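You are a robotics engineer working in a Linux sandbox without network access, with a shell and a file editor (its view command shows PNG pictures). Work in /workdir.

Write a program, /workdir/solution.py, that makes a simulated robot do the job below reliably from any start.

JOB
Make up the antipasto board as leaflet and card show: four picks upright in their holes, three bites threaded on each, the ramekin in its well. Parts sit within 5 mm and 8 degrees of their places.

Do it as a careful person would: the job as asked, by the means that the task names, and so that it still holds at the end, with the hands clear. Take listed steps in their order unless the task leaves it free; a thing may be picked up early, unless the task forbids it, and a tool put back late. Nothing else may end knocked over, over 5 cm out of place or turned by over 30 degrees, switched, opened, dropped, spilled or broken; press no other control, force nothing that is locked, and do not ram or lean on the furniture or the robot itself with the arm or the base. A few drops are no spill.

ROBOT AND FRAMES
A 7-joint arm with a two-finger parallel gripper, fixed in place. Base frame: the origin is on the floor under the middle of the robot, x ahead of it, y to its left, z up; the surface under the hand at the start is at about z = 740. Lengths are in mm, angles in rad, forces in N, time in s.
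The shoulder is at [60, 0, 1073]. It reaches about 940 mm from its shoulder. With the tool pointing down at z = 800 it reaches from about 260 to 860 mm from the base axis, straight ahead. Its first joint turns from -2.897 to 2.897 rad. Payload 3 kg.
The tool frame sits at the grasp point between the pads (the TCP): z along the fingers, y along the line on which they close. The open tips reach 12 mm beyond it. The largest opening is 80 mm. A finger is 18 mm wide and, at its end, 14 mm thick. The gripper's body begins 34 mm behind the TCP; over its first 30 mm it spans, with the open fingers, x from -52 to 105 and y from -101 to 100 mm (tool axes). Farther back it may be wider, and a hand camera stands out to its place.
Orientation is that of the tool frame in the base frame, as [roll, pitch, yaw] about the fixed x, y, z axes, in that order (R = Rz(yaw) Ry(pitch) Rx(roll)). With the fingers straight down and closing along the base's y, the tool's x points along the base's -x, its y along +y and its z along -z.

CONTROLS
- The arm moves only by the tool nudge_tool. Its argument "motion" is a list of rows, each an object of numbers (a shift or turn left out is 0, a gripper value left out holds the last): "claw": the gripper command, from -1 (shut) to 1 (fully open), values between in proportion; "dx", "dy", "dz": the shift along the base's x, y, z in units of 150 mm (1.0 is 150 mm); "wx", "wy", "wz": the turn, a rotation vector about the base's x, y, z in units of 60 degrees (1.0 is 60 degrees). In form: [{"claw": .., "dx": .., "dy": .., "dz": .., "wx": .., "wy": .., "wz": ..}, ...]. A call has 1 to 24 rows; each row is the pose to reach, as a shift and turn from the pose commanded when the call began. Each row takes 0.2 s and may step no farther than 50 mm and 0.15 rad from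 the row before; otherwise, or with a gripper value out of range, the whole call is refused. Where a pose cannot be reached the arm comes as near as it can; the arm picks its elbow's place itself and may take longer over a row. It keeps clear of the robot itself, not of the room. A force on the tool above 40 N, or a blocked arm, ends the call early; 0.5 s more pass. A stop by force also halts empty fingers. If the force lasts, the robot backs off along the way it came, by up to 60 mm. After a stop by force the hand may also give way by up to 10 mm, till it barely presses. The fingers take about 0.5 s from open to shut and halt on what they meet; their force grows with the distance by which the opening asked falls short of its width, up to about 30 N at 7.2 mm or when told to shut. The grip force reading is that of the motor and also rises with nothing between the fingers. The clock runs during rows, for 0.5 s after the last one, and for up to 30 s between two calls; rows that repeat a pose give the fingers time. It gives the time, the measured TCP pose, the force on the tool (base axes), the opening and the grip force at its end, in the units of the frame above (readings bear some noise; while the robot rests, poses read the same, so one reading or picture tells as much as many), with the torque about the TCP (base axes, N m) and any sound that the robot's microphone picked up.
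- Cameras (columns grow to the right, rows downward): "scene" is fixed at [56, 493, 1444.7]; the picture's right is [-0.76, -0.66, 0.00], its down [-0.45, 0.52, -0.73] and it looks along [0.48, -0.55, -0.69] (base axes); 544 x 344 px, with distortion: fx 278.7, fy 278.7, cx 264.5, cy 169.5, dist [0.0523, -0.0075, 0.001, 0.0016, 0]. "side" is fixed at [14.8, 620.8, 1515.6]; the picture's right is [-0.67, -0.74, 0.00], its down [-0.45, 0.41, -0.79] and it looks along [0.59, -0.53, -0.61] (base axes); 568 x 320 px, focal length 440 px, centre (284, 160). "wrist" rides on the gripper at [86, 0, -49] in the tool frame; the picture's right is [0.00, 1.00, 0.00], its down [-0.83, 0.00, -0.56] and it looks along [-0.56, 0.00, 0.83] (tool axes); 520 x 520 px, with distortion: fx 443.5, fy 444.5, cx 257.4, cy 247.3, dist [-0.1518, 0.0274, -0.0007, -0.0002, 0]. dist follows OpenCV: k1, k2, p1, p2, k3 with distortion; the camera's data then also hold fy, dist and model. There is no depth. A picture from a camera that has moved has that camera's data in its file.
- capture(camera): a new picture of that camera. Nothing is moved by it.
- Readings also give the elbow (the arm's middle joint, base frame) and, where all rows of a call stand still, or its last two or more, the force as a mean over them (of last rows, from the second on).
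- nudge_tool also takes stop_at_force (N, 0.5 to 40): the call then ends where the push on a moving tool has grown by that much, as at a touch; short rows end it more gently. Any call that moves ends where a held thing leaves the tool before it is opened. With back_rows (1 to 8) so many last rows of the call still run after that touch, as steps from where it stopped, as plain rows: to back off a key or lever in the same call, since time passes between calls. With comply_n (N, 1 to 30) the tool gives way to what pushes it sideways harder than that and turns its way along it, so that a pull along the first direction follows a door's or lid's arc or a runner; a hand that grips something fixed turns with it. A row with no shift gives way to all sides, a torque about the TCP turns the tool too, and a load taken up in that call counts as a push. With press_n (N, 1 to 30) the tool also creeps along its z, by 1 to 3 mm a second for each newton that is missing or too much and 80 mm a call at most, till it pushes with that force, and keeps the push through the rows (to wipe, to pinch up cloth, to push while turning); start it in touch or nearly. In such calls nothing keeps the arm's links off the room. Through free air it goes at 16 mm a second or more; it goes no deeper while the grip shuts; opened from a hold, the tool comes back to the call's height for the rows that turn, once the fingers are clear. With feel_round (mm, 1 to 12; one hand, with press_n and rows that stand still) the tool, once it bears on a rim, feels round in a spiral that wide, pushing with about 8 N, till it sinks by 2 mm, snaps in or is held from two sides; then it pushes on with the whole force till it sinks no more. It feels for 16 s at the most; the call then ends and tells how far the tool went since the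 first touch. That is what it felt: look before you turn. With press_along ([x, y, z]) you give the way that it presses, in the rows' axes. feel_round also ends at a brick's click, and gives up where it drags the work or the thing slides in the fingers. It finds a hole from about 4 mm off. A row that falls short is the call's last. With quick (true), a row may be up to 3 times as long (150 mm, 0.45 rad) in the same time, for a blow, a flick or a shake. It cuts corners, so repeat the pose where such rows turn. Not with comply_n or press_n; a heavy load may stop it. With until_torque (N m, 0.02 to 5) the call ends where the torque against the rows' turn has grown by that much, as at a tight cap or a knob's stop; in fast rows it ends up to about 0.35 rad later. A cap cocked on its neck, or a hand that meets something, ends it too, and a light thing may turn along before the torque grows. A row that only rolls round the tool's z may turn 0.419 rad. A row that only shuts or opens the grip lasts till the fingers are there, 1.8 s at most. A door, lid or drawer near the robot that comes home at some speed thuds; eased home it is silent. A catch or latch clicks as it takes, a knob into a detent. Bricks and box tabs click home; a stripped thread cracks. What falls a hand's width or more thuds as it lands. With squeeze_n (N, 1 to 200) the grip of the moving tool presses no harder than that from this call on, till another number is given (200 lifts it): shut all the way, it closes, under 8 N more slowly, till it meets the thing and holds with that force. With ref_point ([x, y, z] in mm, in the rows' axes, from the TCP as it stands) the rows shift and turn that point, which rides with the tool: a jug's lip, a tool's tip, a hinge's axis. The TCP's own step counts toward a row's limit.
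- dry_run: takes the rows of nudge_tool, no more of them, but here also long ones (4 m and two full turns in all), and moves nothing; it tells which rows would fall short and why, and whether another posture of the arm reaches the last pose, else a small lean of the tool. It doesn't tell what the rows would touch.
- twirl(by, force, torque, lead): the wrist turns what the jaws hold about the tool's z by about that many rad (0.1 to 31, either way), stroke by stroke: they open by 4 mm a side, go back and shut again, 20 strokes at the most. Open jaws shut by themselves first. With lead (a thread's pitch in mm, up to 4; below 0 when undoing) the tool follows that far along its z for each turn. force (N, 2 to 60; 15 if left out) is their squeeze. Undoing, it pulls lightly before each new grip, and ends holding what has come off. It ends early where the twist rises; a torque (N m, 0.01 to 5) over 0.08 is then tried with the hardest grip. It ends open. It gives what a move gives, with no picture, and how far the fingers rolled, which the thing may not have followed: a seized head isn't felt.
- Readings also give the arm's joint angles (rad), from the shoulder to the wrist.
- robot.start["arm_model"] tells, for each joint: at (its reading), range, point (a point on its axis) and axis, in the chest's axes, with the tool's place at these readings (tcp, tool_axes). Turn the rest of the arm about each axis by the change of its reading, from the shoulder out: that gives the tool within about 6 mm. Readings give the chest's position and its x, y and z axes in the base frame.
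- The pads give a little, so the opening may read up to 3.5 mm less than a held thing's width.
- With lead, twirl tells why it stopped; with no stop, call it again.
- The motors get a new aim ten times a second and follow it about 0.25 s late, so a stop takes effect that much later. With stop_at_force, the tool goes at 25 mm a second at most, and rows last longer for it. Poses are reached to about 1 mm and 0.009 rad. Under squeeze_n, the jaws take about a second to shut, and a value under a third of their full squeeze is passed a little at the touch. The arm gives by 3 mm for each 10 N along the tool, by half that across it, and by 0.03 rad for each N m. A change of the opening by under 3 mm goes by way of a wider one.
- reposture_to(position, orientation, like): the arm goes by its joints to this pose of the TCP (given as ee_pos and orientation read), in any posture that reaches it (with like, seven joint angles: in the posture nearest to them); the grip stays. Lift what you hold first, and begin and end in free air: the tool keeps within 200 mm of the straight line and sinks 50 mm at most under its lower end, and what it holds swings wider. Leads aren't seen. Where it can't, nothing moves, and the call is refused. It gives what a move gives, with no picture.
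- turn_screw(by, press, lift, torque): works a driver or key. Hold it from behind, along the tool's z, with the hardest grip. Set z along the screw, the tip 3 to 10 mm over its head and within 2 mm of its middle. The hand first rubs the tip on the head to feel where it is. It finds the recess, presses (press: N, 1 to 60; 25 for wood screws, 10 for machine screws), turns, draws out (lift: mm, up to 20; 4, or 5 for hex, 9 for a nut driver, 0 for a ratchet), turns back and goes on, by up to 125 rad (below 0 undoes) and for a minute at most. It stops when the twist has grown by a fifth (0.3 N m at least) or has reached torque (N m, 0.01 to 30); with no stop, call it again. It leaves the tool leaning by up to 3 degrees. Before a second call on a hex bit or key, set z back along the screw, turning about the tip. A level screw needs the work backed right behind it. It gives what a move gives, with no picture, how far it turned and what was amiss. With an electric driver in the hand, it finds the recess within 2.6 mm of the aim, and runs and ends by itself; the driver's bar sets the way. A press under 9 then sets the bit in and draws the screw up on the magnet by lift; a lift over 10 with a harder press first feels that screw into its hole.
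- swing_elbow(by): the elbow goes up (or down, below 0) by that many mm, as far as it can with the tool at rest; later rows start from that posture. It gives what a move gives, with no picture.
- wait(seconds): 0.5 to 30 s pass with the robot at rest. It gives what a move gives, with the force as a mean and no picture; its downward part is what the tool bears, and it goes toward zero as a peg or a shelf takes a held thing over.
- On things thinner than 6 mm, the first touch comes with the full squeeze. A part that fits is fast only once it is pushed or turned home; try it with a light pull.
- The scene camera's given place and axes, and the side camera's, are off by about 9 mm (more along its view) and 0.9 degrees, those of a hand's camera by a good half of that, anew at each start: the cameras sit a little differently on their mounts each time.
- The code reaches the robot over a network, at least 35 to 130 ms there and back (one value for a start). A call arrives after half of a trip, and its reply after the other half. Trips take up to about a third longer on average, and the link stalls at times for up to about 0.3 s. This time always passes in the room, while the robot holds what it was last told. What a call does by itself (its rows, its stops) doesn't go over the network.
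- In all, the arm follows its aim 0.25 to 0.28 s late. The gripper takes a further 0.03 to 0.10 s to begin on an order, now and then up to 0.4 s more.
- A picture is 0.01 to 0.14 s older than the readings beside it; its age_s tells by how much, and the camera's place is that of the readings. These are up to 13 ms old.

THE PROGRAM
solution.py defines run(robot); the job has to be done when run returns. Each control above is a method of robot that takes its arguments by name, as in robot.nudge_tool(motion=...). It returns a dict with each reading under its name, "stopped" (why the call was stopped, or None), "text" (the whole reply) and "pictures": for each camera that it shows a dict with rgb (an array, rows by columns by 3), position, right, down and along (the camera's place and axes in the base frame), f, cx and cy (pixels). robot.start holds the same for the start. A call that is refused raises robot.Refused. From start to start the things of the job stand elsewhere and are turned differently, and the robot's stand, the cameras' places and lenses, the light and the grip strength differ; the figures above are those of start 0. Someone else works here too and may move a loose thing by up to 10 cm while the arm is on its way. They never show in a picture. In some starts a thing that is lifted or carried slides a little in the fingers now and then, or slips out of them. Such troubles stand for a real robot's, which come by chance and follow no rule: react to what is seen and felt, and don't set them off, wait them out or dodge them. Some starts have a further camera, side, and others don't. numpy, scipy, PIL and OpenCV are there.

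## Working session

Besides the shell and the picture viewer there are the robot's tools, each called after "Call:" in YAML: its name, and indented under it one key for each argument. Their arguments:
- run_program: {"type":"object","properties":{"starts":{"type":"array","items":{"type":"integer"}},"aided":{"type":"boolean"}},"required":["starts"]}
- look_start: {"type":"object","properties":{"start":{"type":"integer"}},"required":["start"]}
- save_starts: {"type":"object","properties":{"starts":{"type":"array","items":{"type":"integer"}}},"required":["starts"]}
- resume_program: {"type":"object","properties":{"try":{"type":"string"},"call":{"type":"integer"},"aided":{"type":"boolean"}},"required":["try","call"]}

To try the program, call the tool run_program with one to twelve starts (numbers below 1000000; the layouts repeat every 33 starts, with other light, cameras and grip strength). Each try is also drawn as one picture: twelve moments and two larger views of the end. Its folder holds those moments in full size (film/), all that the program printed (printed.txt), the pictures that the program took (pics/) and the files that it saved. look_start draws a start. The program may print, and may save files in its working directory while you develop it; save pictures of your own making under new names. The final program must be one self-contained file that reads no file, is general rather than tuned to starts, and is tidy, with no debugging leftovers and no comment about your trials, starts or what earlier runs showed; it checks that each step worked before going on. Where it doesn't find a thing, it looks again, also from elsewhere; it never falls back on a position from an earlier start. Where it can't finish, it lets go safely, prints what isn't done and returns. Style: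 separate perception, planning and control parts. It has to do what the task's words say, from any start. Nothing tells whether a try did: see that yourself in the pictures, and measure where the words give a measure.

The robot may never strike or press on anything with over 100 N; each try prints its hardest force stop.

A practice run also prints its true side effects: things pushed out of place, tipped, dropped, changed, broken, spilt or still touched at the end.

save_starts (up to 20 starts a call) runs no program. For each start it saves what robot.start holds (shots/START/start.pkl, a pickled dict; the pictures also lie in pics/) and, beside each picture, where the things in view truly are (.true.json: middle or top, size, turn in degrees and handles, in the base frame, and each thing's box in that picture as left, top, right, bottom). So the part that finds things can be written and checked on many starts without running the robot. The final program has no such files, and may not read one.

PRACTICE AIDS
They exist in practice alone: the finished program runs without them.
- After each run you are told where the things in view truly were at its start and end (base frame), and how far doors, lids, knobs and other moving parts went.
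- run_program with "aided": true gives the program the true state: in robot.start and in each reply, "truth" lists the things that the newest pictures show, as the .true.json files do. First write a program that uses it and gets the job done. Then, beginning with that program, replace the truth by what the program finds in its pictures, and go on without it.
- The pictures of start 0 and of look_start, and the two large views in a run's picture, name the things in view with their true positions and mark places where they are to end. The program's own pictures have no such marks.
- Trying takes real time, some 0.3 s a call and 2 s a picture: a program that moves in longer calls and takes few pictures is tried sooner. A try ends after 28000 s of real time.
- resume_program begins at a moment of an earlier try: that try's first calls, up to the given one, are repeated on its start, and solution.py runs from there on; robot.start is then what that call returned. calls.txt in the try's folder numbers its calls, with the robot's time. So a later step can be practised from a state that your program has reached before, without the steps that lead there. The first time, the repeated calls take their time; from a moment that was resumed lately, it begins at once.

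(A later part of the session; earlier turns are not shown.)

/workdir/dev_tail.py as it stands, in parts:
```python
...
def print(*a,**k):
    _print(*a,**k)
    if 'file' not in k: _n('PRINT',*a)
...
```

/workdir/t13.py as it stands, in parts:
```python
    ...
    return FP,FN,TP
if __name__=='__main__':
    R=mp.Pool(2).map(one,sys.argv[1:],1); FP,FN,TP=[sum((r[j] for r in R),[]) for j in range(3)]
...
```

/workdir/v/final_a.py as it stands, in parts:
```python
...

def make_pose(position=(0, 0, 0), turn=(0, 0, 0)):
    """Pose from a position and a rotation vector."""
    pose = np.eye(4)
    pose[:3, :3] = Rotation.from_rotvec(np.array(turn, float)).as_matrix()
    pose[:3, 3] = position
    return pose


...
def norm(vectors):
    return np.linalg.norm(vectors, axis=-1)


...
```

Call:
run_program:
  starts: [100,101,102,103,104,105,106,107,108,109,110,111]

```text
start 100: the program ran to its end; ended at 876 s after 419 calls; force stops 0; side effects: none; picture: runs/033_start100/film.png
truly, at the start (base frame, mm): antipasto board middle [435.0, 181.0, 756.0], turned -3.0 degrees; cocktail pick middle [529.0, 625.0, 812.0], turned -80.0 degrees; cocktail pick middle [536.0, 586.0, 812.0], turned -80.0 degrees; cocktail pick middle [543.0, 547.0, 812.0], turned -80.0 degrees; cocktail pick middle [550.0, 507.0, 812.0], turned -80.0 degrees; olive ramekin middle [537.0, 317.0, 757.0], turned -141.0 degrees; mozzarella ball middle [705.0, 37.0, 762.0], turned 130.0 degrees; cherry tomato middle [763.0, -133.0, 752.0], turned 177.0 degrees; green olive middle [731.0, 93.0, 752.0], turned -157.0 degrees; salami chunk middle [456.0, 70.0, 748.0], turned 54.0 degrees; cheese cube middle [533.0, -136.0, 760.0], turned 62.0 degrees; green olive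 middle [658.0, 36.0, 762.0], turned 68.0 degrees; mozzarella ball middle [456.0, -241.0, 752.0], turned 136.0 degrees; cherry tomato middle [615.0, -48.0, 762.0], turned 132.0 degrees; green olive middle [597.0, -279.0, 752.0], turned 124.0 degrees; salami chunk middle [708.0, -250.0, 748.0], turned -93.0 degrees
truly, at the end (base frame, mm): antipasto board middle [435.0, 181.0, 756.0], turned -3.0 degrees; cocktail pick middle [484.0, 178.0, 816.0], turned 166.0 degrees; cocktail pick middle [426.0, 181.0, 816.0], turned -175.0 degrees; cocktail pick middle [368.0, 185.0, 816.0], turned -32.0 degrees; cocktail pick middle [310.0, 188.0, 816.0], turned -21.0 degrees; olive ramekin middle [550.0, 175.0, 771.0], turned 143.0 degrees; mozzarella ball middle [427.0, 181.0, 798.0], turned 134.0 degrees; cherry tomato middle [426.0, 182.0, 823.0], turned 175.0 degrees; green olive middle [427.0, 181.0, 847.0], turned -54.0 degrees; salami chunk middle [368.0, 185.0, 794.0], turned 141.0 degrees; cheese cube middle [484.0, 178.0, 812.0], turned 87.0 degrees; green olive middle [310.0, 188.0, 847.0], turned -159.0 degrees; mozzarella ball middle [311.0, 188.0, 798.0], turned 148.0 degrees; cherry tomato middle [310.0, 187.0, 823.0], turned -96.0 degrees; green olive middle [484.0, 178.0, 834.0], turned 104.0 degrees; salami chunk middle [485.0, 179.0, 794.0], turned -122.0 degrees
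mozzarella on pick 1: the arm was stopped on its way (stopped in row 7: the held thing left the tool; the commanded pose is now the measured one)
salami on pick 4: the salami does not lie as it was measured
tomato on pick 3: the arm was stopped on its way (stopped in row 7: the held thing left the tool; the commanded pose is now the measured one)
The board is made up.

start 101: the program ran to its end; ended at 752 s after 380 calls; force stops 0; side effects: none; picture: runs/033_start101/film.png
truly, at the start (base frame, mm): antipasto board middle [586.0, 57.0, 756.0], turned -98.0 degrees; cocktail pick middle [526.0, 402.0, 812.0], turned -80.0 degrees; cocktail pick middle [533.0, 362.0, 812.0], turned -80.0 degrees; cocktail pick middle [540.0, 323.0, 812.0], turned -80.0 degrees; cocktail pick middle [546.0, 283.0, 812.0], turned -80.0 degrees; olive ramekin middle [664.0, 382.0, 757.0], turned 27.0 degrees; mozzarella ball middle [721.0, 152.0, 752.0], turned 94.0 degrees; cherry tomato middle [762.0, -428.0, 752.0], turned -25.0 degrees; green olive middle [467.0, -183.0, 752.0], turned -134.0 degrees; salami chunk middle [649.0, -411.0, 748.0], turned 179.0 degrees; cheese cube middle [693.0, -159.0, 760.0], turned 25.0 degrees; green olive middle [778.0, -224.0, 752.0], turned 154.0 degrees; mozzarella ball middle [758.0, -100.0, 752.0], turned -5.0 degrees; cherry tomato middle [663.0, -477.0, 752.0], turned -32.0 degrees; green olive middle [805.0, -270.0, 752.0], turned 14.0 degrees; salami chunk middle [623.0, -243.0, 758.0], turned 108.0 degrees
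truly, at the end (base frame, mm): antipasto board middle [586.0, 57.0, 756.0], turned -98.0 degrees; cocktail pick middle [579.0, 9.0, 816.0], turned 164.0 degrees; cocktail pick middle [587.0, 66.0, 816.0], turned 163.0 degrees; cocktail pick middle [596.0, 123.0, 816.0], turned -2.0 degrees; cocktail pick middle [605.0, 181.0, 816.0], turned 153.0 degrees; olive ramekin middle [570.0, -56.0, 771.0], turned 170.0 degrees; mozzarella ball middle [587.0, 65.0, 798.0], turned -18.0 degrees; cherry tomato middle [605.0, 180.0, 823.0], turned 101.0 degrees; green olive middle [604.0, 181.0, 847.0], turned -157.0 degrees; salami chunk middle [579.0, 9.0, 794.0], turned 140.0 degrees; cheese cube middle [595.0, 124.0, 812.0], turned -8.0 degrees; green olive middle [596.0, 123.0, 834.0], turned -110.0 degrees; mozzarella ball middle [605.0, 181.0, 798.0], turned -15.0 degrees; cherry tomato middle [587.0, 66.0, 823.0], turned 81.0 degrees; green olive middle [588.0, 67.0, 847.0], turned -25.0 degrees; salami chunk middle [597.0, 124.0, 794.0], turned 70.0 degrees
tomato on pick 1: the tomato does not lie as it was measured
The board is made up.

start 102: the program ran to its end; ended at 757 s after 368 calls; force stops 0; side effects: none; picture: runs/033_start102/film.png
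truly, at the start (base frame, mm): antipasto board middle [491.0, 171.0, 756.0], turned -179.0 degrees; cocktail pick middle [541.0, 495.0, 812.0], turned -94.0 degrees; cocktail pick middle [538.0, 456.0, 812.0], turned -94.0 degrees; cocktail pick middle [535.0, 416.0, 812.0], turned -94.0 degrees; cocktail pick middle [532.0, 376.0, 812.0], turned -94.0 degrees; olive ramekin middle [673.0, 324.0, 757.0], turned 178.0 degrees; mozzarella ball middle [821.0, -183.0, 752.0], turned -24.0 degrees; cherry tomato middle [625.0, 54.0, 752.0], turned 61.0 degrees; green olive middle [471.0, -313.0, 752.0], turned -25.0 degrees; salami chunk middle [423.0, -149.0, 748.0], turned -49.0 degrees; cheese cube middle [813.0, -271.0, 750.0], turned 127.0 degrees; green olive middle [693.0, 66.0, 752.0], turned 83.0 degrees; mozzarella ball middle [600.0, -125.0, 762.0], turned -40.0 degrees; cherry tomato middle [459.0, -13.0, 752.0], turned 168.0 degrees; green olive middle [709.0, 9.0, 752.0], turned -66.0 degrees; salami chunk middle [694.0, -333.0, 748.0], turned -178.0 degrees
truly, at the end (base frame, mm): antipasto board middle [491.0, 171.0, 756.0], turned -179.0 degrees; cocktail pick middle [558.0, 172.0, 816.0], turned 170.0 degrees; cocktail pick middle [442.0, 170.0, 816.0], turned -33.0 degrees; cocktail pick middle [616.0, 173.0, 816.0], turned -122.0 degrees; cocktail pick middle [500.0, 171.0, 816.0], turned -21.0 degrees; olive ramekin middle [375.0, 169.0, 771.0], turned 148.0 degrees; mozzarella ball middle [500.0, 171.0, 798.0], turned 37.0 degrees; cherry tomato middle [499.0, 171.0, 823.0], turned 1.0 degrees; green olive middle [616.0, 174.0, 847.0], turned -54.0 degrees; salami chunk middle [558.0, 172.0, 794.0], turned -2.0 degrees; cheese cube middle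 [443.0, 170.0, 812.0], turned -89.0 degrees; green olive middle [442.0, 170.0, 834.0], turned 38.0 degrees; mozzarella ball middle [616.0, 174.0, 798.0], turned -148.0 degrees; cherry tomato middle [616.0, 174.0, 823.0], turned 49.0 degrees; green olive middle [558.0, 172.0, 834.0], turned 85.0 degrees; salami chunk middle [442.0, 170.0, 794.0], turned -57.0 degrees
The board is made up.

start 103: the program ran to its end; ended at 808 s after 400 calls; force stops 0; side effects: none; picture: runs/033_start103/film.png
truly, at the start (base frame, mm): antipasto board middle [543.0, 223.0, 756.0], turned 170.0 degrees; cocktail pick middle [664.0, 548.0, 812.0], turned -111.0 degrees; cocktail pick middle [649.0, 511.0, 812.0], turned -111.0 degrees; cocktail pick middle [635.0, 474.0, 812.0], turned -111.0 degrees; cocktail pick middle [621.0, 437.0, 812.0], turned -111.0 degrees; olive ramekin middle [526.0, 470.0, 757.0], turned 163.0 degrees; mozzarella ball middle [520.0, 90.0, 752.0], turned 74.0 degrees; cherry tomato middle [589.0, 57.0, 752.0], turned 146.0 degrees; green olive middle [590.0, -294.0, 752.0], turned -141.0 degrees; salami chunk middle [516.0, -222.0, 753.0], turned 159.0 degrees; cheese cube middle [576.0, -28.0, 760.0], turned 168.0 degrees; green olive middle [720.0, 80.0, 752.0], turned 73.0 degrees; mozzarella ball middle [362.0, -106.0, 752.0], turned 83.0 degrees; cherry tomato middle [676.0, -38.0, 762.0], turned 18.0 degrees; green olive middle [756.0, -184.0, 752.0], turned -78.0 degrees; salami chunk middle [660.0, -306.0, 748.0], turned 18.0 degrees
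truly, at the end (base frame, mm): antipasto board middle [543.0, 223.0, 756.0], turned 170.0 degrees; cocktail pick middle [495.0, 232.0, 816.0], turned -13.0 degrees; cocktail pick middle [552.0, 221.0, 816.0], turned 173.0 degrees; cocktail pick middle [666.0, 200.0, 816.0], turned 61.0 degrees; olive ramekin middle [431.0, 244.0, 771.0], turned 116.0 degrees; mozzarella ball middle [667.0, 201.0, 798.0], turned -87.0 degrees; cherry tomato middle [667.0, 200.0, 823.0], turned 17.0 degrees; green olive middle [552.0, 222.0, 847.0], turned -17.0 degrees; salami chunk middle [609.0, 211.0, 794.0], turned -120.0 degrees; cheese cube middle [496.0, 231.0, 812.0], turned 169.0 degrees; green olive middle [665.0, 200.0, 847.0], turned 62.0 degrees; mozzarella ball middle [552.0, 221.0, 798.0], turned 58.0 degrees; cherry tomato middle [552.0, 221.0, 823.0], turned -97.0 degrees; green olive middle [609.0, 211.0, 834.0], turned -74.0 degrees; salami chunk middle [495.0, 232.0, 794.0], turned -53.0 degrees; cheese cube middle [609.0, 210.0, 812.0], turned 169.0 degrees
olive on pick 1: the arm was stopped on its way (stopped in row 9: the held thing left the tool; the commanded pose is now the measured one)
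The board is made up.

start 104: the program ran to its end; ended at 767 s after 393 calls; force stops 0; side effects: none; picture: runs/033_start104/film.png
truly, at the start (base frame, mm): antipasto board middle [545.0, 75.0, 756.0], turned 155.0 degrees; cocktail pick middle [498.0, 459.0, 812.0], turned -112.0 degrees; cocktail pick middle [483.0, 422.0, 812.0], turned -112.0 degrees; cocktail pick middle [468.0, 385.0, 812.0], turned -112.0 degrees; cocktail pick middle [453.0, 348.0, 812.0], turned -112.0 degrees; olive ramekin middle [677.0, 417.0, 757.0], turned -93.0 degrees; mozzarella ball middle [761.0, -324.0, 752.0], turned 130.0 degrees; cherry tomato middle [762.0, -180.0, 752.0], turned -96.0 degrees; green olive middle [612.0, -187.0, 762.0], turned -161.0 degrees; salami chunk middle [562.0, -389.0, 748.0], turned -122.0 degrees; cheese cube middle [493.0, -231.0, 750.0], turned 5.0 degrees; green olive middle [694.0, -309.0, 762.0], turned 46.0 degrees; mozzarella ball middle [696.0, -258.0, 762.0], turned 132.0 degrees; cherry tomato middle [689.0, -118.0, 762.0], turned -60.0 degrees; green olive middle [378.0, -136.0, 752.0], turned -72.0 degrees; salami chunk middle [634.0, -418.0, 748.0], turned -76.0 degrees
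truly, at the end (base frame, mm): antipasto board middle [545.0, 75.0, 756.0], turned 155.0 degrees; cocktail pick middle [501.0, 96.0, 816.0], turned 135.0 degrees; cocktail pick middle [553.0, 71.0, 816.0], turned 161.0 degrees; cocktail pick middle [605.0, 46.0, 816.0], turned -137.0 degrees; cocktail pick middle [658.0, 21.0, 816.0], turned -137.0 degrees; olive ramekin middle [441.0, 124.0, 771.0], turned 36.0 degrees; mozzarella ball middle [553.0, 71.0, 798.0], turned 151.0 degrees; cherry tomato middle [552.0, 72.0, 823.0], turned -106.0 degrees; green olive middle [552.0, 72.0, 847.0], turned -68.0 degrees; salami chunk middle [605.0, 46.0, 794.0], turned -4.0 degrees; cheese cube middle [500.0, 96.0, 812.0], turned -26.0 degrees; green olive middle [658.0, 21.0, 847.0], turned 36.0 degrees; mozzarella ball middle [657.0, 21.0, 798.0], turned -135.0 degrees; cherry tomato middle [657.0, 22.0, 823.0], turned -102.0 degrees; green olive middle [500.0, 96.0, 834.0], turned -97.0 degrees; salami chunk middle [501.0, 96.0, 794.0], turned -117.0 degrees
mozzarella on pick 3: the arm was stopped on its way (stopped in row 7: the held thing left the tool; the commanded pose is now the measured one)
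cheese on pick 2: the arm was stopped on its way (stopped in row 7: the held thing left the tool; the commanded pose is now the measured one)
The board is made up.

start 105: the program ran to its end; ended at 763 s after 369 calls; force stops 0; side effects: none; picture: runs/033_start105/film.png
truly, at the start (base frame, mm): antipasto board middle [283.0, 508.0, 756.0], turned 51.0 degrees; cocktail pick middle [-54.0, 788.0, 812.0], turned -15.0 degrees; cocktail pick middle [-15.0, 778.0, 812.0], turned -15.0 degrees; cocktail pick middle [23.0, 767.0, 812.0], turned -15.0 degrees; cocktail pick middle [62.0, 757.0, 812.0], turned -15.0 degrees; olive ramekin middle [266.0, 726.0, 757.0], turned 127.0 degrees; mozzarella ball middle [210.0, 789.0, 752.0], turned -111.0 degrees; cherry tomato middle [724.0, 419.0, 752.0], turned 84.0 degrees; green olive middle [663.0, 531.0, 750.0], turned 121.0 degrees; salami chunk middle [412.0, 235.0, 748.0], turned -88.0 degrees; cheese cube middle [345.0, 372.0, 750.0], turned -109.0 degrees; green olive middle [446.0, 344.0, 752.0], turned -20.0 degrees; mozzarella ball middle [497.0, 206.0, 752.0], turned 113.0 degrees; cherry tomato middle [506.0, 532.0, 762.0], turned -119.0 degrees; green olive middle [687.0, 315.0, 752.0], turned -38.0 degrees; salami chunk middle [584.0, 535.0, 758.0], turned -149.0 degrees
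truly, at the end (base frame, mm): antipasto board middle [283.0, 508.0, 756.0], turned 51.0 degrees; cocktail pick middle [278.0, 501.0, 816.0], turned -169.0 degrees; cocktail pick middle [242.0, 456.0, 816.0], turned 44.0 degrees; cocktail pick middle [314.0, 546.0, 816.0], turned 42.0 degrees; cocktail pick middle [205.0, 410.0, 816.0], turned 1.0 degrees; olive ramekin middle [355.0, 598.0, 771.0], turned 61.0 degrees; mozzarella ball middle [278.0, 502.0, 798.0], turned 104.0 degrees; cherry tomato middle [206.0, 411.0, 823.0], turned 61.0 degrees; green olive middle [315.0, 546.0, 834.0], turned 94.0 degrees; salami chunk middle [241.0, 455.0, 794.0], turned -67.0 degrees; cheese cube middle [242.0, 455.0, 812.0], turned -129.0 degrees; green olive middle [277.0, 501.0, 847.0], turned -44.0 degrees; mozzarella ball middle [205.0, 410.0, 798.0], turned 119.0 degrees; cherry tomato middle [278.0, 501.0, 823.0], turned -158.0 degrees; green olive middle [206.0, 410.0, 847.0], turned 89.0 degrees; salami chunk middle [314.0, 546.0, 794.0], turned -173.0 degrees
The board is made up.

start 106: the program ran to its end; ended at 820 s after 401 calls; force stops 0; side effects: none; picture: runs/033_start106/film.png
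truly, at the start (base frame, mm): antipasto board middle [604.0, 158.0, 756.0], turned -96.0 degrees; cocktail pick middle [453.0, 425.0, 812.0], turned -78.0 degrees; cocktail pick middle [461.0, 385.0, 812.0], turned -78.0 degrees; cocktail pick middle [470.0, 346.0, 812.0], turned -78.0 degrees; cocktail pick middle [478.0, 307.0, 812.0], turned -78.0 degrees; olive ramekin middle [621.0, 499.0, 757.0], turned -70.0 degrees; mozzarella ball middle [459.0, 109.0, 752.0], turned 62.0 degrees; cherry tomato middle [626.0, -239.0, 762.0], turned 163.0 degrees; green olive middle [379.0, -70.0, 752.0], turned -97.0 degrees; salami chunk middle [541.0, -299.0, 748.0], turned 147.0 degrees; cheese cube middle [485.0, -279.0, 750.0], turned 71.0 degrees; green olive middle [508.0, -182.0, 750.0], turned 100.0 degrees; mozzarella ball middle [535.0, -103.0, 762.0], turned -22.0 degrees; cherry tomato middle [760.0, -272.0, 752.0], turned -44.0 degrees; green olive middle [562.0, -237.0, 762.0], turned 129.0 degrees; salami chunk middle [403.0, -292.0, 748.0], turned 59.0 degrees
truly, at the end (base frame, mm): antipasto board middle [604.0, 158.0, 756.0], turned -96.0 degrees; cocktail pick middle [605.0, 167.0, 816.0], turned -177.0 degrees; cocktail pick middle [610.0, 224.0, 816.0], turned -179.0 degrees; cocktail pick middle [615.0, 282.0, 816.0], turned 158.0 degrees; cocktail pick middle [599.0, 109.0, 816.0], turned 166.0 degrees; olive ramekin middle [592.0, 44.0, 771.0], turned 133.0 degrees; mozzarella ball middle [615.0, 283.0, 798.0], turned 117.0 degrees; cherry tomato middle [616.0, 283.0, 823.0], turned 128.0 degrees; green olive middle [599.0, 108.0, 834.0], turned -162.0 degrees; salami chunk middle [599.0, 109.0, 794.0], turned 66.0 degrees; cheese cube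 middle [599.0, 109.0, 812.0], turned 85.0 degrees; green olive middle [609.0, 225.0, 834.0], turned -60.0 degrees; mozzarella ball middle [604.0, 166.0, 798.0], turned -12.0 degrees; cherry tomato middle [604.0, 167.0, 823.0], turned -50.0 degrees; green olive middle [604.0, 167.0, 847.0], turned -162.0 degrees; salami chunk middle [610.0, 224.0, 794.0], turned 114.0 degrees
ramekin in its well: the ramekin does not lie as it was measured
The board is made up.

start 107: the program ran to its end; ended at 748 s after 372 calls; force stops 0; side effects: none; picture: runs/033_start107/film.png
truly, at the start (base frame, mm): antipasto board middle [681.0, 91.0, 756.0], turned -115.0 degrees; cocktail pick middle [588.0, 448.0, 812.0], turned -74.0 degrees; cocktail pick middle [599.0, 410.0, 812.0], turned -74.0 degrees; cocktail pick middle [609.0, 371.0, 812.0], turned -74.0 degrees; cocktail pick middle [620.0, 332.0, 812.0], turned -74.0 degrees; olive ramekin middle [766.0, 352.0, 757.0], turned 58.0 degrees; mozzarella ball middle [749.0, -180.0, 762.0], turned 35.0 degrees; cherry tomato middle [665.0, -213.0, 762.0], turned 19.0 degrees; green olive middle [449.0, -23.0, 752.0], turned -174.0 degrees; salami chunk middle [832.0, -266.0, 748.0], turned -120.0 degrees; cheese cube middle [628.0, -299.0, 760.0], turned -132.0 degrees; green olive middle [812.0, -344.0, 752.0], turned 12.0 degrees; mozzarella ball middle [729.0, -240.0, 762.0], turned 39.0 degrees; cherry tomato middle [648.0, -378.0, 752.0], turned -162.0 degrees; green olive middle [487.0, -237.0, 752.0], turned 20.0 degrees; salami chunk middle [587.0, -188.0, 758.0], turned 109.0 degrees
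truly, at the end (base frame, mm): antipasto board middle [681.0, 91.0, 756.0], turned -115.0 degrees; cocktail pick middle [685.0, 99.0, 816.0], turned 164.0 degrees; cocktail pick middle [709.0, 151.0, 816.0], turned -16.0 degrees; cocktail pick middle [660.0, 46.0, 816.0], turned -171.0 degrees; cocktail pick middle [734.0, 204.0, 816.0], turned 162.0 degrees; olive ramekin middle [633.0, -13.0, 771.0], turned -147.0 degrees; mozzarella ball middle [733.0, 204.0, 798.0], turned 145.0 degrees; cherry tomato middle [733.0, 204.0, 823.0], turned -81.0 degrees; green olive middle [733.0, 204.0, 847.0], turned 86.0 degrees; salami chunk middle [660.0, 46.0, 794.0], turned -70.0 degrees; cheese cube middle [659.0, 46.0, 812.0], turned -114.0 degrees; green olive middle [660.0, 46.0, 834.0], turned 107.0 degrees; mozzarella ball middle [685.0, 99.0, 798.0], turned -17.0 degrees; cherry tomato middle [685.0, 99.0, 823.0], turned -157.0 degrees; green olive middle [685.0, 99.0, 847.0], turned 40.0 degrees; salami chunk middle [709.0, 151.0, 794.0], turned 69.0 degrees
The board is made up.

start 108: the program ran to its end; ended at 845 s after 429 calls; force stops 0; side effects: none; picture: runs/033_start108/film.png
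truly, at the start (base frame, mm): antipasto board middle [364.0, 512.0, 756.0], turned 43.0 degrees; cocktail pick middle [182.0, 744.0, 812.0], turned -29.0 degrees; cocktail pick middle [217.0, 725.0, 812.0], turned -29.0 degrees; cocktail pick middle [252.0, 706.0, 812.0], turned -29.0 degrees; cocktail pick middle [287.0, 686.0, 812.0], turned -29.0 degrees; olive ramekin middle [425.0, 778.0, 757.0], turned 155.0 degrees; mozzarella ball middle [549.0, 169.0, 752.0], turned -59.0 degrees; cherry tomato middle [524.0, 264.0, 752.0], turned -58.0 degrees; green olive middle [663.0, 424.0, 762.0], turned 89.0 degrees; salami chunk middle [468.0, 369.0, 748.0], turned 46.0 degrees; cheese cube middle [615.0, 374.0, 760.0], turned -1.0 degrees; green olive middle [519.0, 514.0, 752.0], turned -70.0 degrees; mozzarella ball middle [734.0, 232.0, 752.0], turned -174.0 degrees; cherry tomato middle [597.0, 251.0, 752.0], turned 106.0 degrees; green olive middle [587.0, 512.0, 750.0], turned 41.0 degrees; salami chunk middle [836.0, 227.0, 748.0], turned 62.0 degrees
truly, at the end (base frame, mm): antipasto board middle [364.0, 512.0, 756.0], turned 43.0 degrees; cocktail pick middle [400.0, 546.0, 816.0], turned -128.0 degrees; cocktail pick middle [358.0, 506.0, 816.0], turned -124.0 degrees; cocktail pick middle [315.0, 467.0, 816.0], turned -119.0 degrees; cocktail pick middle [272.0, 427.0, 816.0], turned -169.0 degrees; olive ramekin middle [448.0, 590.0, 771.0], turned -91.0 degrees; mozzarella ball middle [272.0, 427.0, 798.0], turned 28.0 degrees; cherry tomato middle [357.0, 506.0, 823.0], turned 38.0 degrees; green olive middle [315.0, 467.0, 834.0], turned 117.0 degrees; salami chunk middle [315.0, 467.0, 794.0], turned -1.0 degrees; cheese cube middle [400.0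, 545.0, 812.0], turned 43.0 degrees; green olive middle [273.0, 426.0, 847.0], turned -118.0 degrees; mozzarella ball middle [357.0, 505.0, 798.0], turned -46.0 degrees; cherry tomato middle [273.0, 427.0, 823.0], turned 149.0 degrees; green olive middle [399.0, 545.0, 834.0], turned 18.0 degrees; salami chunk middle [400.0, 546.0, 794.0], turned -76.0 degrees
salami on pick 4: the salami does not lie as it was measured
tomato on pick 1: the arm was stopped on its way (stopped in row 8: the held thing left the tool; the commanded pose is now the measured one)
olive on pick 2: the fingers met something beside the olive
next part: the arm fell short of its pose
The board is made up.

start 109: the program ran to its end; ended at 781 s after 397 calls; force stops 0; side effects: none; picture: runs/033_start109/film.png
truly, at the start (base frame, mm): antipasto board middle [569.0, 70.0, 756.0], turned 8.0 degrees; cocktail pick middle [507.0, 380.0, 812.0], turned -80.0 degrees; cocktail pick middle [514.0, 341.0, 812.0], turned -80.0 degrees; cocktail pick middle [522.0, 301.0, 812.0], turned -80.0 degrees; cocktail pick middle [529.0, 262.0, 812.0], turned -80.0 degrees; olive ramekin middle [753.0, 289.0, 757.0], turned 62.0 degrees; mozzarella ball middle [852.0, -271.0, 752.0], turned -90.0 degrees; cherry tomato middle [823.0, -169.0, 752.0], turned 13.0 degrees; green olive middle [640.0, -52.0, 752.0], turned 137.0 degrees; salami chunk middle [641.0, -321.0, 758.0], turned 42.0 degrees; cheese cube middle [805.0, -240.0, 750.0], turned -45.0 degrees; green olive middle [520.0, -258.0, 752.0], turned -8.0 degrees; mozzarella ball middle [454.0, -108.0, 752.0], turned -79.0 degrees; cherry tomato middle [746.0, -369.0, 752.0], turned 123.0 degrees; green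 olive middle [755.0, -142.0, 762.0], turned -80.0 degrees; salami chunk middle [545.0, -78.0, 748.0], turned 154.0 degrees
truly, at the end (base frame, mm): antipasto board middle [569.0, 70.0, 756.0], turned 8.0 degrees; cocktail pick middle [445.0, 53.0, 816.0], turned -134.0 degrees; cocktail pick middle [617.0, 77.0, 816.0], turned -176.0 degrees; cocktail pick middle [560.0, 69.0, 816.0], turned 169.0 degrees; cocktail pick middle [503.0, 61.0, 816.0], turned -18.0 degrees; olive ramekin middle [683.0, 87.0, 771.0], turned 160.0 degrees; mozzarella ball middle [560.0, 69.0, 798.0], turned 22.0 degrees; cherry tomato middle [446.0, 53.0, 823.0], turned -15.0 degrees; green olive middle [445.0, 53.0, 847.0], turned 85.0 degrees; salami chunk middle [617.0, 77.0, 794.0], turned 79.0 degrees; cheese cube middle [502.0, 60.0, 812.0], turned -82.0 degrees; green olive middle [617.0, 77.0, 834.0], turned 151.0 degrees; mozzarella ball middle [445.0, 53.0, 798.0], turned -57.0 degrees; cherry tomato middle [560.0, 69.0, 823.0], turned 85.0 degrees; green olive middle [560.0, 68.0, 847.0], turned -132.0 degrees; salami chunk middle [502.0, 61.0, 794.0], turned 132.0 degrees
olive on pick 2: the arm was stopped on its way (stopped in row 12: the held thing left the tool; the commanded pose is now the measured one)
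The board is made up.

start 110: the program ran to its end; ended at 746 s after 365 calls; force stops 0; side effects: none; picture: runs/033_start110/film.png
truly, at the start (base frame, mm): antipasto board middle [574.0, 127.0, 756.0], turned -6.0 degrees; cocktail pick middle [687.0, 456.0, 812.0], turned -75.0 degrees; cocktail pick middle [698.0, 417.0, 812.0], turned -75.0 degrees; cocktail pick middle [709.0, 379.0, 812.0], turned -75.0 degrees; cocktail pick middle [719.0, 340.0, 812.0], turned -75.0 degrees; olive ramekin middle [489.0, 347.0, 757.0], turned -136.0 degrees; mozzarella ball middle [753.0, -297.0, 752.0], turned 160.0 degrees; cherry tomato middle [599.0, -313.0, 752.0], turned -4.0 degrees; green olive middle [419.0, -201.0, 752.0], turned -68.0 degrees; salami chunk middle [681.0, -87.0, 758.0], turned 43.0 degrees; cheese cube middle [474.0, -127.0, 750.0], turned 174.0 degrees; green olive middle [760.0, -232.0, 752.0], turned 134.0 degrees; mozzarella ball middle [755.0, -173.0, 752.0], turned 100.0 degrees; cherry tomato middle [628.0, -94.0, 762.0], turned 81.0 degrees; green olive middle [465.0, -310.0, 752.0], turned 4.0 degrees; salami chunk middle [601.0, -262.0, 758.0], turned -117.0 degrees
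truly, at the end (base frame, mm): antipasto board middle [574.0, 127.0, 756.0], turned -6.0 degrees; cocktail pick middle [623.0, 121.0, 816.0], turned 169.0 degrees; cocktail pick middle [565.0, 127.0, 816.0], turned -172.0 degrees; cocktail pick middle [450.0, 139.0, 816.0], turned -174.0 degrees; cocktail pick middle [508.0, 133.0, 816.0], turned -174.0 degrees; olive ramekin middle [689.0, 115.0, 771.0], turned 155.0 degrees; mozzarella ball middle [450.0, 138.0, 798.0], turned 155.0 degrees; cherry tomato middle [450.0, 139.0, 823.0], turned -24.0 degrees; green olive middle [450.0, 138.0, 847.0], turned -29.0 degrees; salami chunk middle [623.0, 121.0, 794.0], turned 93.0 degrees; cheese cube middle [507.0, 132.0, 812.0], turned 174.0 degrees; green olive middle [565.0, 127.0, 847.0], turned 128.0 degrees; mozzarella ball middle [565.0, 127.0, 798.0], turned 154.0 degrees; cherry tomato middle [566.0, 127.0, 823.0], turned 45.0 degrees; green olive middle [507.0, 132.0, 834.0], turned 12.0 degrees; salami chunk middle [507.0, 133.0, 794.0], turned -32.0 degrees
The board is made up.

start 111: the program ran to its end; ended at 760 s after 381 calls; force stops 0; side effects: none; picture: runs/033_start111/film.png
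truly, at the start (base frame, mm): antipasto board middle [583.0, -232.0, 756.0], turned 142.0 degrees; cocktail pick middle [891.0, -191.0, 812.0], turned -153.0 degrees; cocktail pick middle [856.0, -209.0, 812.0], turned -153.0 degrees; cocktail pick middle [820.0, -227.0, 812.0], turned -153.0 degrees; cocktail pick middle [784.0, -245.0, 812.0], turned -153.0 degrees; olive ramekin middle [641.0, 24.0, 757.0], turned 99.0 degrees; mozzarella ball middle [537.0, -360.0, 752.0], turned 67.0 degrees; cherry tomato middle [214.0, -463.0, 752.0], turned 57.0 degrees; green olive middle [502.0, -496.0, 752.0], turned 55.0 degrees; salami chunk middle [368.0, -305.0, 748.0], turned -69.0 degrees; cheese cube middle [397.0, -509.0, 760.0], turned -140.0 degrees; green olive middle [260.0, -743.0, 752.0], turned -83.0 degrees; mozzarella ball middle [242.0, -687.0, 752.0], turned 54.0 degrees; cherry tomato middle [501.0, -406.0, 752.0], turned 37.0 degrees; green olive middle [411.0, -586.0, 762.0], turned -63.0 degrees; salami chunk middle [483.0, -637.0, 754.0], turned -86.0 degrees
truly, at the end (base frame, mm): antipasto board middle [583.0, -232.0, 756.0], turned 142.0 degrees; cocktail pick middle [590.0, -238.0, 816.0], turned -60.0 degrees; cocktail pick middle [545.0, -202.0, 816.0], turned -47.0 degrees; cocktail pick middle [635.0, -273.0, 816.0], turned -62.0 degrees; cocktail pick middle [681.0, -310.0, 816.0], turned -161.0 degrees; olive ramekin middle [493.0, -160.0, 771.0], turned -128.0 degrees; mozzarella ball middle [681.0, -309.0, 798.0], turned -59.0 degrees; cherry tomato middle [681.0, -310.0, 823.0], turned -57.0 degrees; green olive middle [680.0, -309.0, 847.0], turned 150.0 degrees; salami chunk middle [635.0, -274.0, 794.0], turned 118.0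 degrees; cheese cube middle [544.0, -201.0, 812.0], turned 142.0 degrees; green olive middle [590.0, -237.0, 847.0], turned -106.0 degrees; mozzarella ball middle [590.0, -238.0, 798.0], turned 77.0 degrees; cherry tomato middle [590.0, -237.0, 823.0], turned 58.0 degrees; green olive middle [635.0, -274.0, 834.0], turned -101.0 degrees; salami chunk middle [544.0, -202.0, 794.0], turned 18.0 degrees
The board is made up.
```

```bash
cd /workdir && ls runs/033_start100 runs/033_start100/film; ls runs/033_start100/pics | tail -4; python3 - <<'E'
import cv2,numpy as np,glob
def sheet(starts,name):
    tiles=[]
    for s in starts:
        im=cv2.imread(f'runs/033_start{s}/film.png'); t=im[600:1000,0:1170].copy()
        cv2.putText(t,str(s),(5,25),0,0.9,(0,255,0),2); tiles.append(t)
    cv2.imwrite(name,np.vstack(tiles))
sheet(range(100,104),'v/e1.png'); sheet(range(104,108),'v/e2.png'); sheet(range(108,112),'v/e3.png')
E
```

```text
runs/033_start100:
calls.txt
film
film.png
pics
printed.txt
solution.py

runs/033_start100/film:
00_0s.png
01_39s.png
02_91s.png
03_121s.png
04_154s.png
05_217s.png
06_273s.png
07_382s.png
08_477s.png
09_591s.png
10_818s.png
11_876s.png
460_wrist.json
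460_wrist.png
467_wrist.json
467_wrist.png
```

View /workdir/v/e1.png

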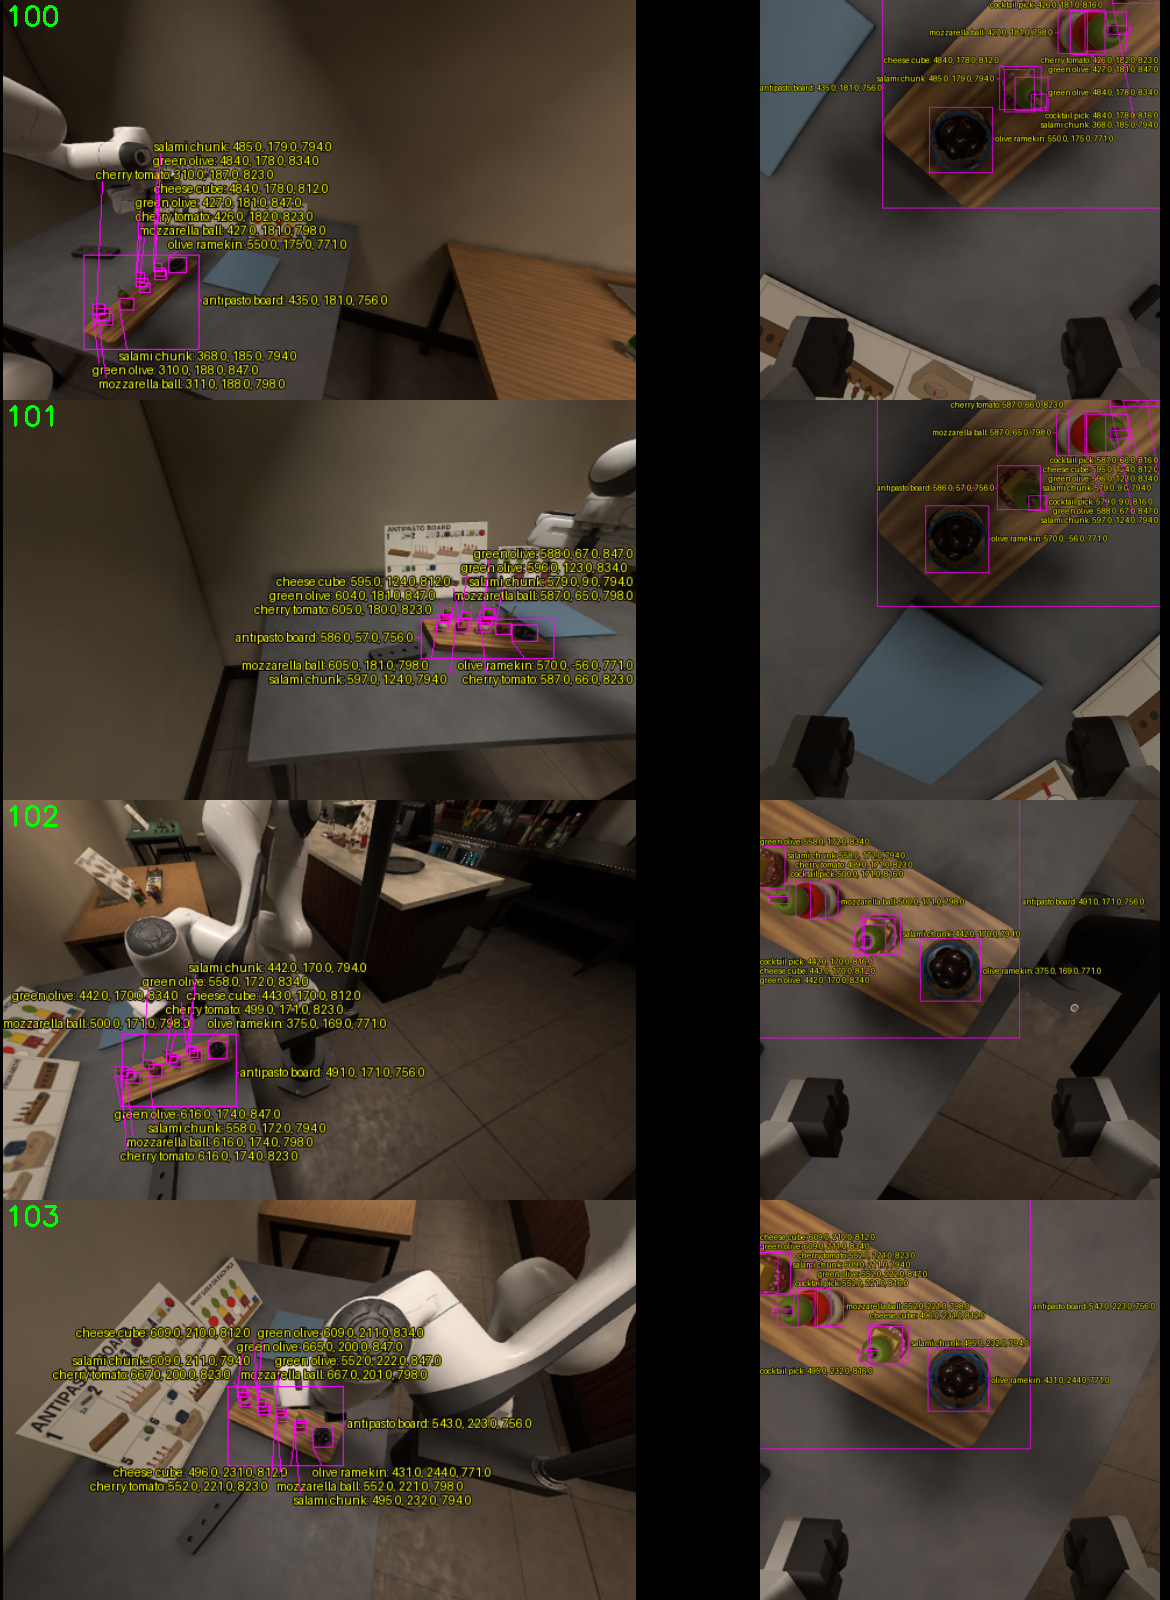

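```bash
cd /workdir && cat runs/033_start100/pics/467_wrist.json | head -c 700; echo; cat > stacks.py <<'E'
import cv2,numpy as np,glob,json,sys
def sheet(run,boards,name):
    rows=[]
    for s,(bx,by,deg) in boards.items():
        a=np.radians(deg); tiles=[]
        pics=sorted(glob.glob(f'runs/{run}_start{s}/pics/*_wrist.png'))[::-1]
        for u in (-125,-67,-9,49):
            P=np.array([[bx+u*np.cos(a),by+u*np.sin(a),z] for z in (775,825,880)]); best=None
            for age,f in enumerate(pics[:26]):
                j=json.load(open(f[:-3]+'json')); d=P-np.array(j['position'])
                z=d@j['along']
                if z.min()<40: continue
                x,y=d@j['right']/z,d@j['down']/z; r2=x*x+y*y; k=j['dist']; g=1+k[0]*r2+k[1]*r2*r2
                px=np.stack([j['cx']+j['f']*x*g,j['cy']+j['f']*y*g],1)
                im=cv2.imread(f); H,W=im.shape[:2]
                if r2.max()<0.6 and (px[:2,0]>20).all() and (px[:2,0]<W-20).all() and (px[:2,1]>20).all() and (px[:2,1]<H*0.74).all():
                    ray=d[1]/np.linalg.norm(d[1]); side=np.hypot(ray[0],ray[1])
                    if side>0.3 or best is None:
                        best=(im,px,j['f']/z[1],age,f[-13:-10])
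                        if side>0.3: break
            if best is None: tiles.append(np.zeros((190,190,3),np.uint8)); continue
            im,px,sc,age,n=best; h=int(48*sc)
            t=cv2.getRectSubPix(im,(2*h,2*h),tuple(map(float,px[1]))); t=cv2.resize(t,(190,190),interpolation=cv2.INTER_CUBIC)
            t=(255*(t/max(60,np.percentile(t,99.5))).clip(0,1)**0.8).astype(np.uint8)
            cv2.putText(t,f'{s} -{age}',(3,14),0,0.5,(0,255,0),1); tiles.append(t)
        rows.append(np.hstack(tiles+[np.zeros((190,14,3),np.uint8)]))
    if len(rows)%2: rows.append(rows[0]*0)
    cv2.imwrite(name,np.vstack([np.hstack(rows[i:i+2]) for i in range(0,len(rows),2)]))
if __name__=='__main__':
    sheet('033',{100:(435,181,-3),101:(586,57,-98),102:(491,171,-179),103:(543,223,170),104:(545,75,155),105:(283,508,51),106:(604,158,-96),107:(681,91,-115),108:(364,512,43),109:(569,70,8),110:(574,127,-6),111:(583,-232,142)},'v/st.png')
E
python3 stacks.py
```

```text
{"position": [493.4, 125.4, 986.5], "right": [-0.6695, 0.7428, -0.0031], "down": [0.677, 0.6119, 0.4091], "along": [0.3058, 0.2718, -0.9125], "f": 443.5, "cx": 257.4, "cy": 247.3, "fy": 444.5, "dist": [-0.1518, 0.0274, -0.0007, -0.0002, 0], "model": "radial", "age_s": 0.034}
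```

View /workdir/v/st.png

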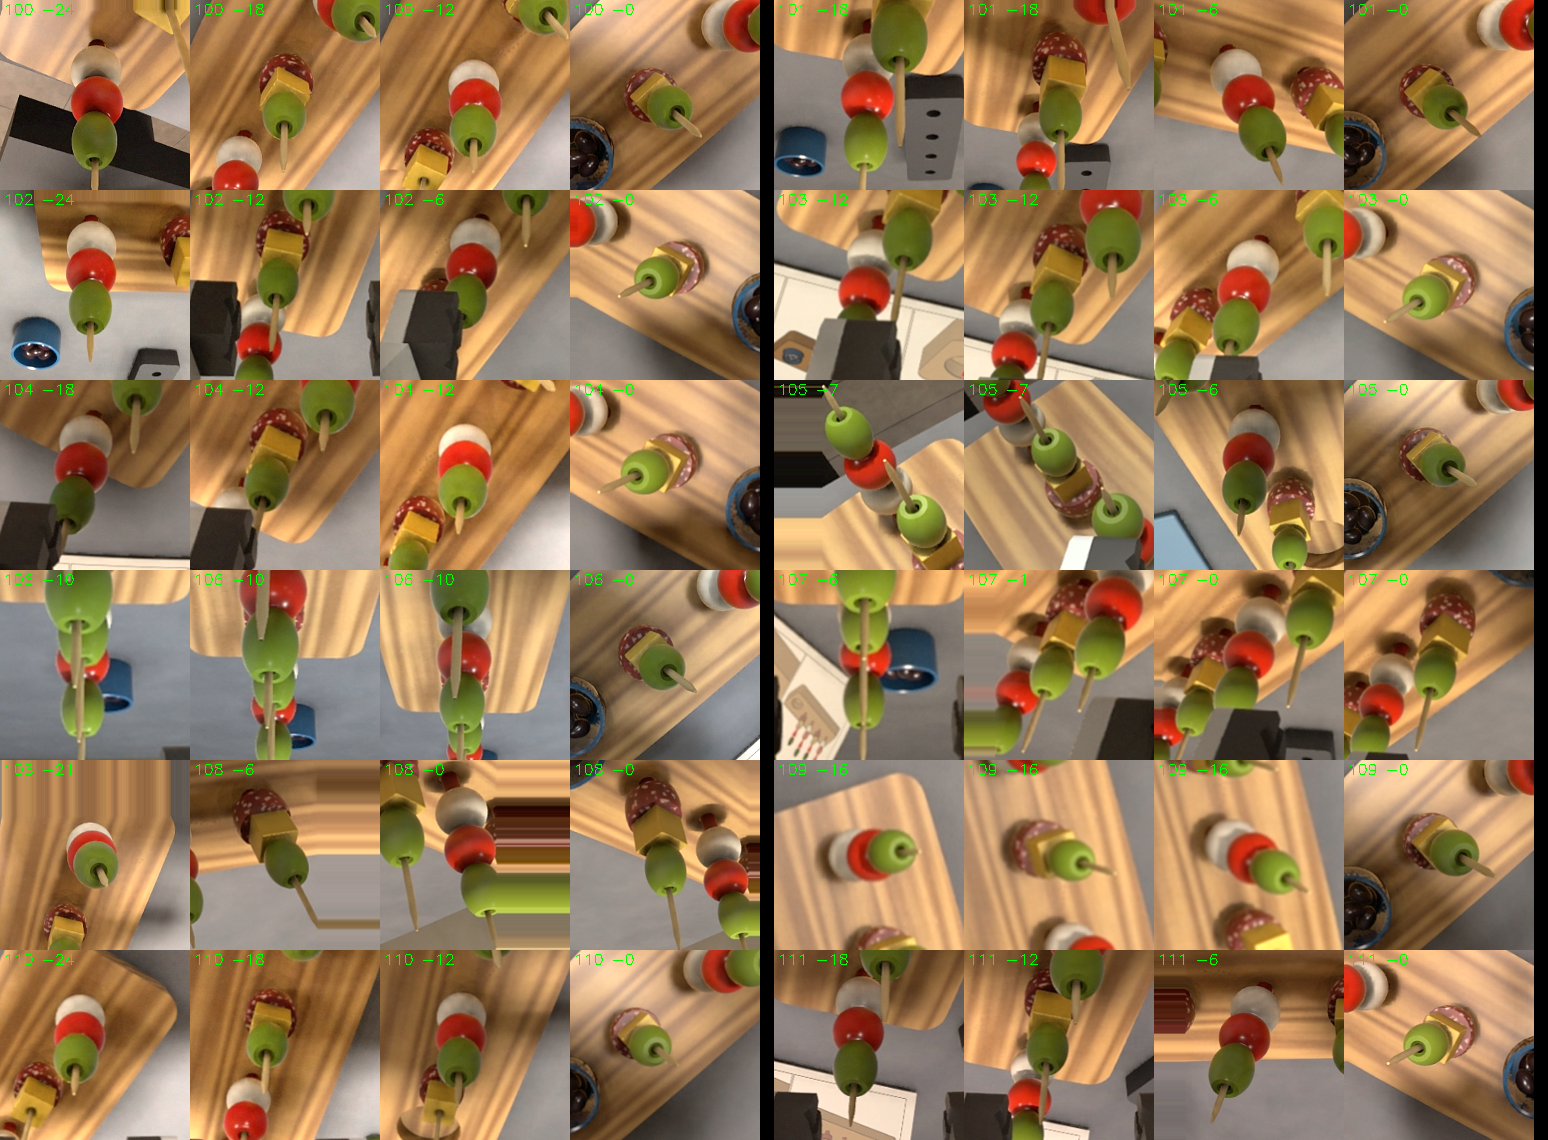

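```bash
cd /workdir && cat card.py | head -40; python3 - <<'E'
import glob,json,numpy as np
for f in sorted(glob.glob('runs/033_start108/pics/*_wrist.json'))[-34:]:
    j=json.load(open(f)); print(f[-14:-11],j['position'],j['along'])
E
awk 'NR>330' runs/033_start108/calls.txt | awk '{printf "%s:%s%s ",$1,$2,($4=="nudge_tool"?"":"/"$4)}'
```

```text
from dev import *
ims=[];lab=[]
for a in sys.argv[1:]:
    r=Run(a); l=r.L[-1]; P=[p for p in l['panels'] if p[1][0]<300]
    if not P: print(a,'no card'); continue
    pose,(w,h)=P[0]; s,y=np.meshgrid(np.linspace(1,0,110),np.linspace(w/2,-w/2,156),indexing='ij')
    pts=transform(pose,np.stack([s*h*np.sin(PANEL_LEAN),y,s*h*np.cos(PANEL_LEAN)],-1).reshape(-1,3)).reshape(110,156,3)
    best=None
    for i in r.find('sweep')+r.find('search')+r.find('examine')[:30:2]:
        v=r.view(i); px=v.project(pts); sc=v.shows(px).mean()
        if best is None or sc>best[0]+0.02: best=(sc,v,px)
        if sc>0.99: break
    im=best[1].sample(best[1].rgb,best[2]); im=(im*230/np.percentile(im,90)).clip(0,255).astype(np.uint8)[:,:,::-1]
    ims.append(cv2.copyMakeBorder(im,30,16,0,0,cv2.BORDER_CONSTANT)); lab.append(a.split('t')[-1])
montage(ims,'v/m.png',8,156,lab)
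356 [228.7, 353.8, 970.5] [0.3012, 0.4741, -0.8274]
362 [228.6, 352.7, 974.0] [0.3016, 0.4744, -0.8271]
365 [514.7, 439.3, 902.9] [0.3938, 0.3975, -0.8288]
367 [497.2, 559.8, 901.1] [0.4873, -0.284, -0.8258]
370 [638.7, 424.3, 900.1] [-0.2821, 0.4845, -0.8281]
372 [686.3, 538.8, 899.6] [-0.5441, -0.1438, -0.8267]
375 [618.1, 476.2, 892.6] [-0.0574, 0.0554, -0.9968]
382 [691.1, 322.8, 911.7] [-0.147, 0.5401, -0.8286]
384 [573.3, 372.0, 911.5] [0.4858, 0.2796, -0.828]
387 [586.1, 380.2, 863.3] [0.4849, 0.2825, -0.8277]
391 [588.9, 380.0, 815.0] [0.4867, 0.2797, -0.8276]
395 [270.2, 391.4, 969.3] [0.2953, 0.4781, -0.8272]
402 [271.0, 394.6, 975.3] [0.2937, 0.4736, -0.8303]
404 [613.1, 432.9, 910.8] [0.4852, 0.2808, -0.828]
406 [734.7, 360.7, 888.4] [-0.1828, 0.6876, -0.7028]
409 [776.5, 485.9, 878.3] [-0.4151, -0.0092, -0.9097]
413 [774.8, 485.6, 828.7] [-0.4123, -0.0007, -0.9111]
417 [318.0, 441.8, 983.7] [0.219, 0.352, -0.91]
424 [317.8, 442.4, 986.9] [0.2167, 0.3453, -0.9131]
426 [518.4, 436.6, 901.7] [0.3921, 0.3971, -0.8297]
428 [497.4, 559.4, 900.4] [0.4869, -0.2814, -0.8269]
431 [637.7, 423.8, 898.2] [-0.2822, 0.4841, -0.8281]
433 [686.0, 539.5, 899.2] [-0.5436, -0.1445, -0.8268]
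436 [653.9, 436.8, 824.5] [-0.5347, 0.5963, -0.5987]
441 [652.6, 437.3, 775.4] [-0.5316, 0.5996, -0.5982]
445 [385.5, 560.0, 1017.8] [0.3942, -0.4226, -0.8161]
451 [384.2, 561.1, 1021.9] [0.3895, -0.4357, -0.8114]
453 [482.8, 404.5, 989.7] [-0.3584, 0.6194, -0.6985]
456 [461.9, 799.1, 977.3] [-0.1743, -0.1015, -0.9795]
460 [382.7, 617.1, 999.1] [0.1442, 0.5439, -0.8267]
462 [358.4, 700.8, 827.9] [0.591, 0.6689, -0.4508]
466 [357.3, 701.3, 778.8] [0.5905, 0.6692, -0.4511]
470 [546.9, 559.5, 943.1] [-0.8558, 0.2594, -0.4475]
476 [544.8, 560.1, 925.5] [-0.8484, 0.2585, -0.462]
331:643.1 332:643.1/capture 333:644.1 334:647.0 335:650.2 336:651.2 337:654.3 338:654.4/capture 339:658.9 340:659.0/capture 341:661.2/swing_elbow 342:663.1 343:663.2/capture 344:664.2 345:667.2 346:669.1 347:669.2/capture 348:671.2 349:676.8 350:678.1 351:678.2/capture 352:679.5 353:683.0 354:686.4 355:687.6 356:689.5 357:689.6/capture 358:694.3 359:694.4/capture 360:699.1 361:699.1/capture 362:700.8/swing_elbow 363:705.9 364:706.0/capture 365:707.0 366:709.9 367:711.9 368:711.9/capture 369:714.0 370:719.6 371:724.0 372:724.0/capture 373:725.4 374:728.9 375:732.3 376:733.5 377:735.4 378:735.5/capture 379:739.0 380:739.1/capture 381:743.5 382:743.5/capture 383:750.1 384:752.1 385:752.1/capture 386:756.2 387:756.2/capture 388:758.1/swing_elbow 389:762.3 390:762.4/capture 391:763.4 392:766.3 393:768.3 394:768.3/capture 395:770.3 396:776.4 397:778.1 398:778.2/capture 399:779.5 400:783.1 401:786.5 402:787.6 403:789.6 404:789.6/capture 405:794.5 406:794.5/capture 407:800.3 408:801.2 409:801.3/capture 410:807.5 411:811.9 412:811.9/capture 413:815.9 414:815.9/capture 415:816.9 416:819.9 417:821.6 418:821.6/capture 419:823.6 420:829.1 421:831.0 422:831.1/capture 423:833.6 424:837.6 425:839.5 426:840.7 427:843.4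 428:843.5/capture 429:845.5 
```

```bash
cd /workdir && python3 - <<'E'
import cv2,numpy as np
t=[]
for n in (365,367,372,375,382,428,436,441):
    im=cv2.resize(cv2.imread(f'runs/033_start108/pics/{n}_wrist.png'),(400,400)); cv2.putText(im,str(n),(5,20),0,0.7,(0,255,0),2); t.append(im)
cv2.imwrite('v/m108.png',np.vstack([np.hstack(t[:4]),np.hstack(t[4:])]))
E
python3 card.py $(ls -d runs/025_* runs/019_* runs/017_* | sed 's/runs\///') | tail -3; ls -la v/m.png
```

```text
-rw-r--r-- 1 agent agent 1047308 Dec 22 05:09 v/m.png
```

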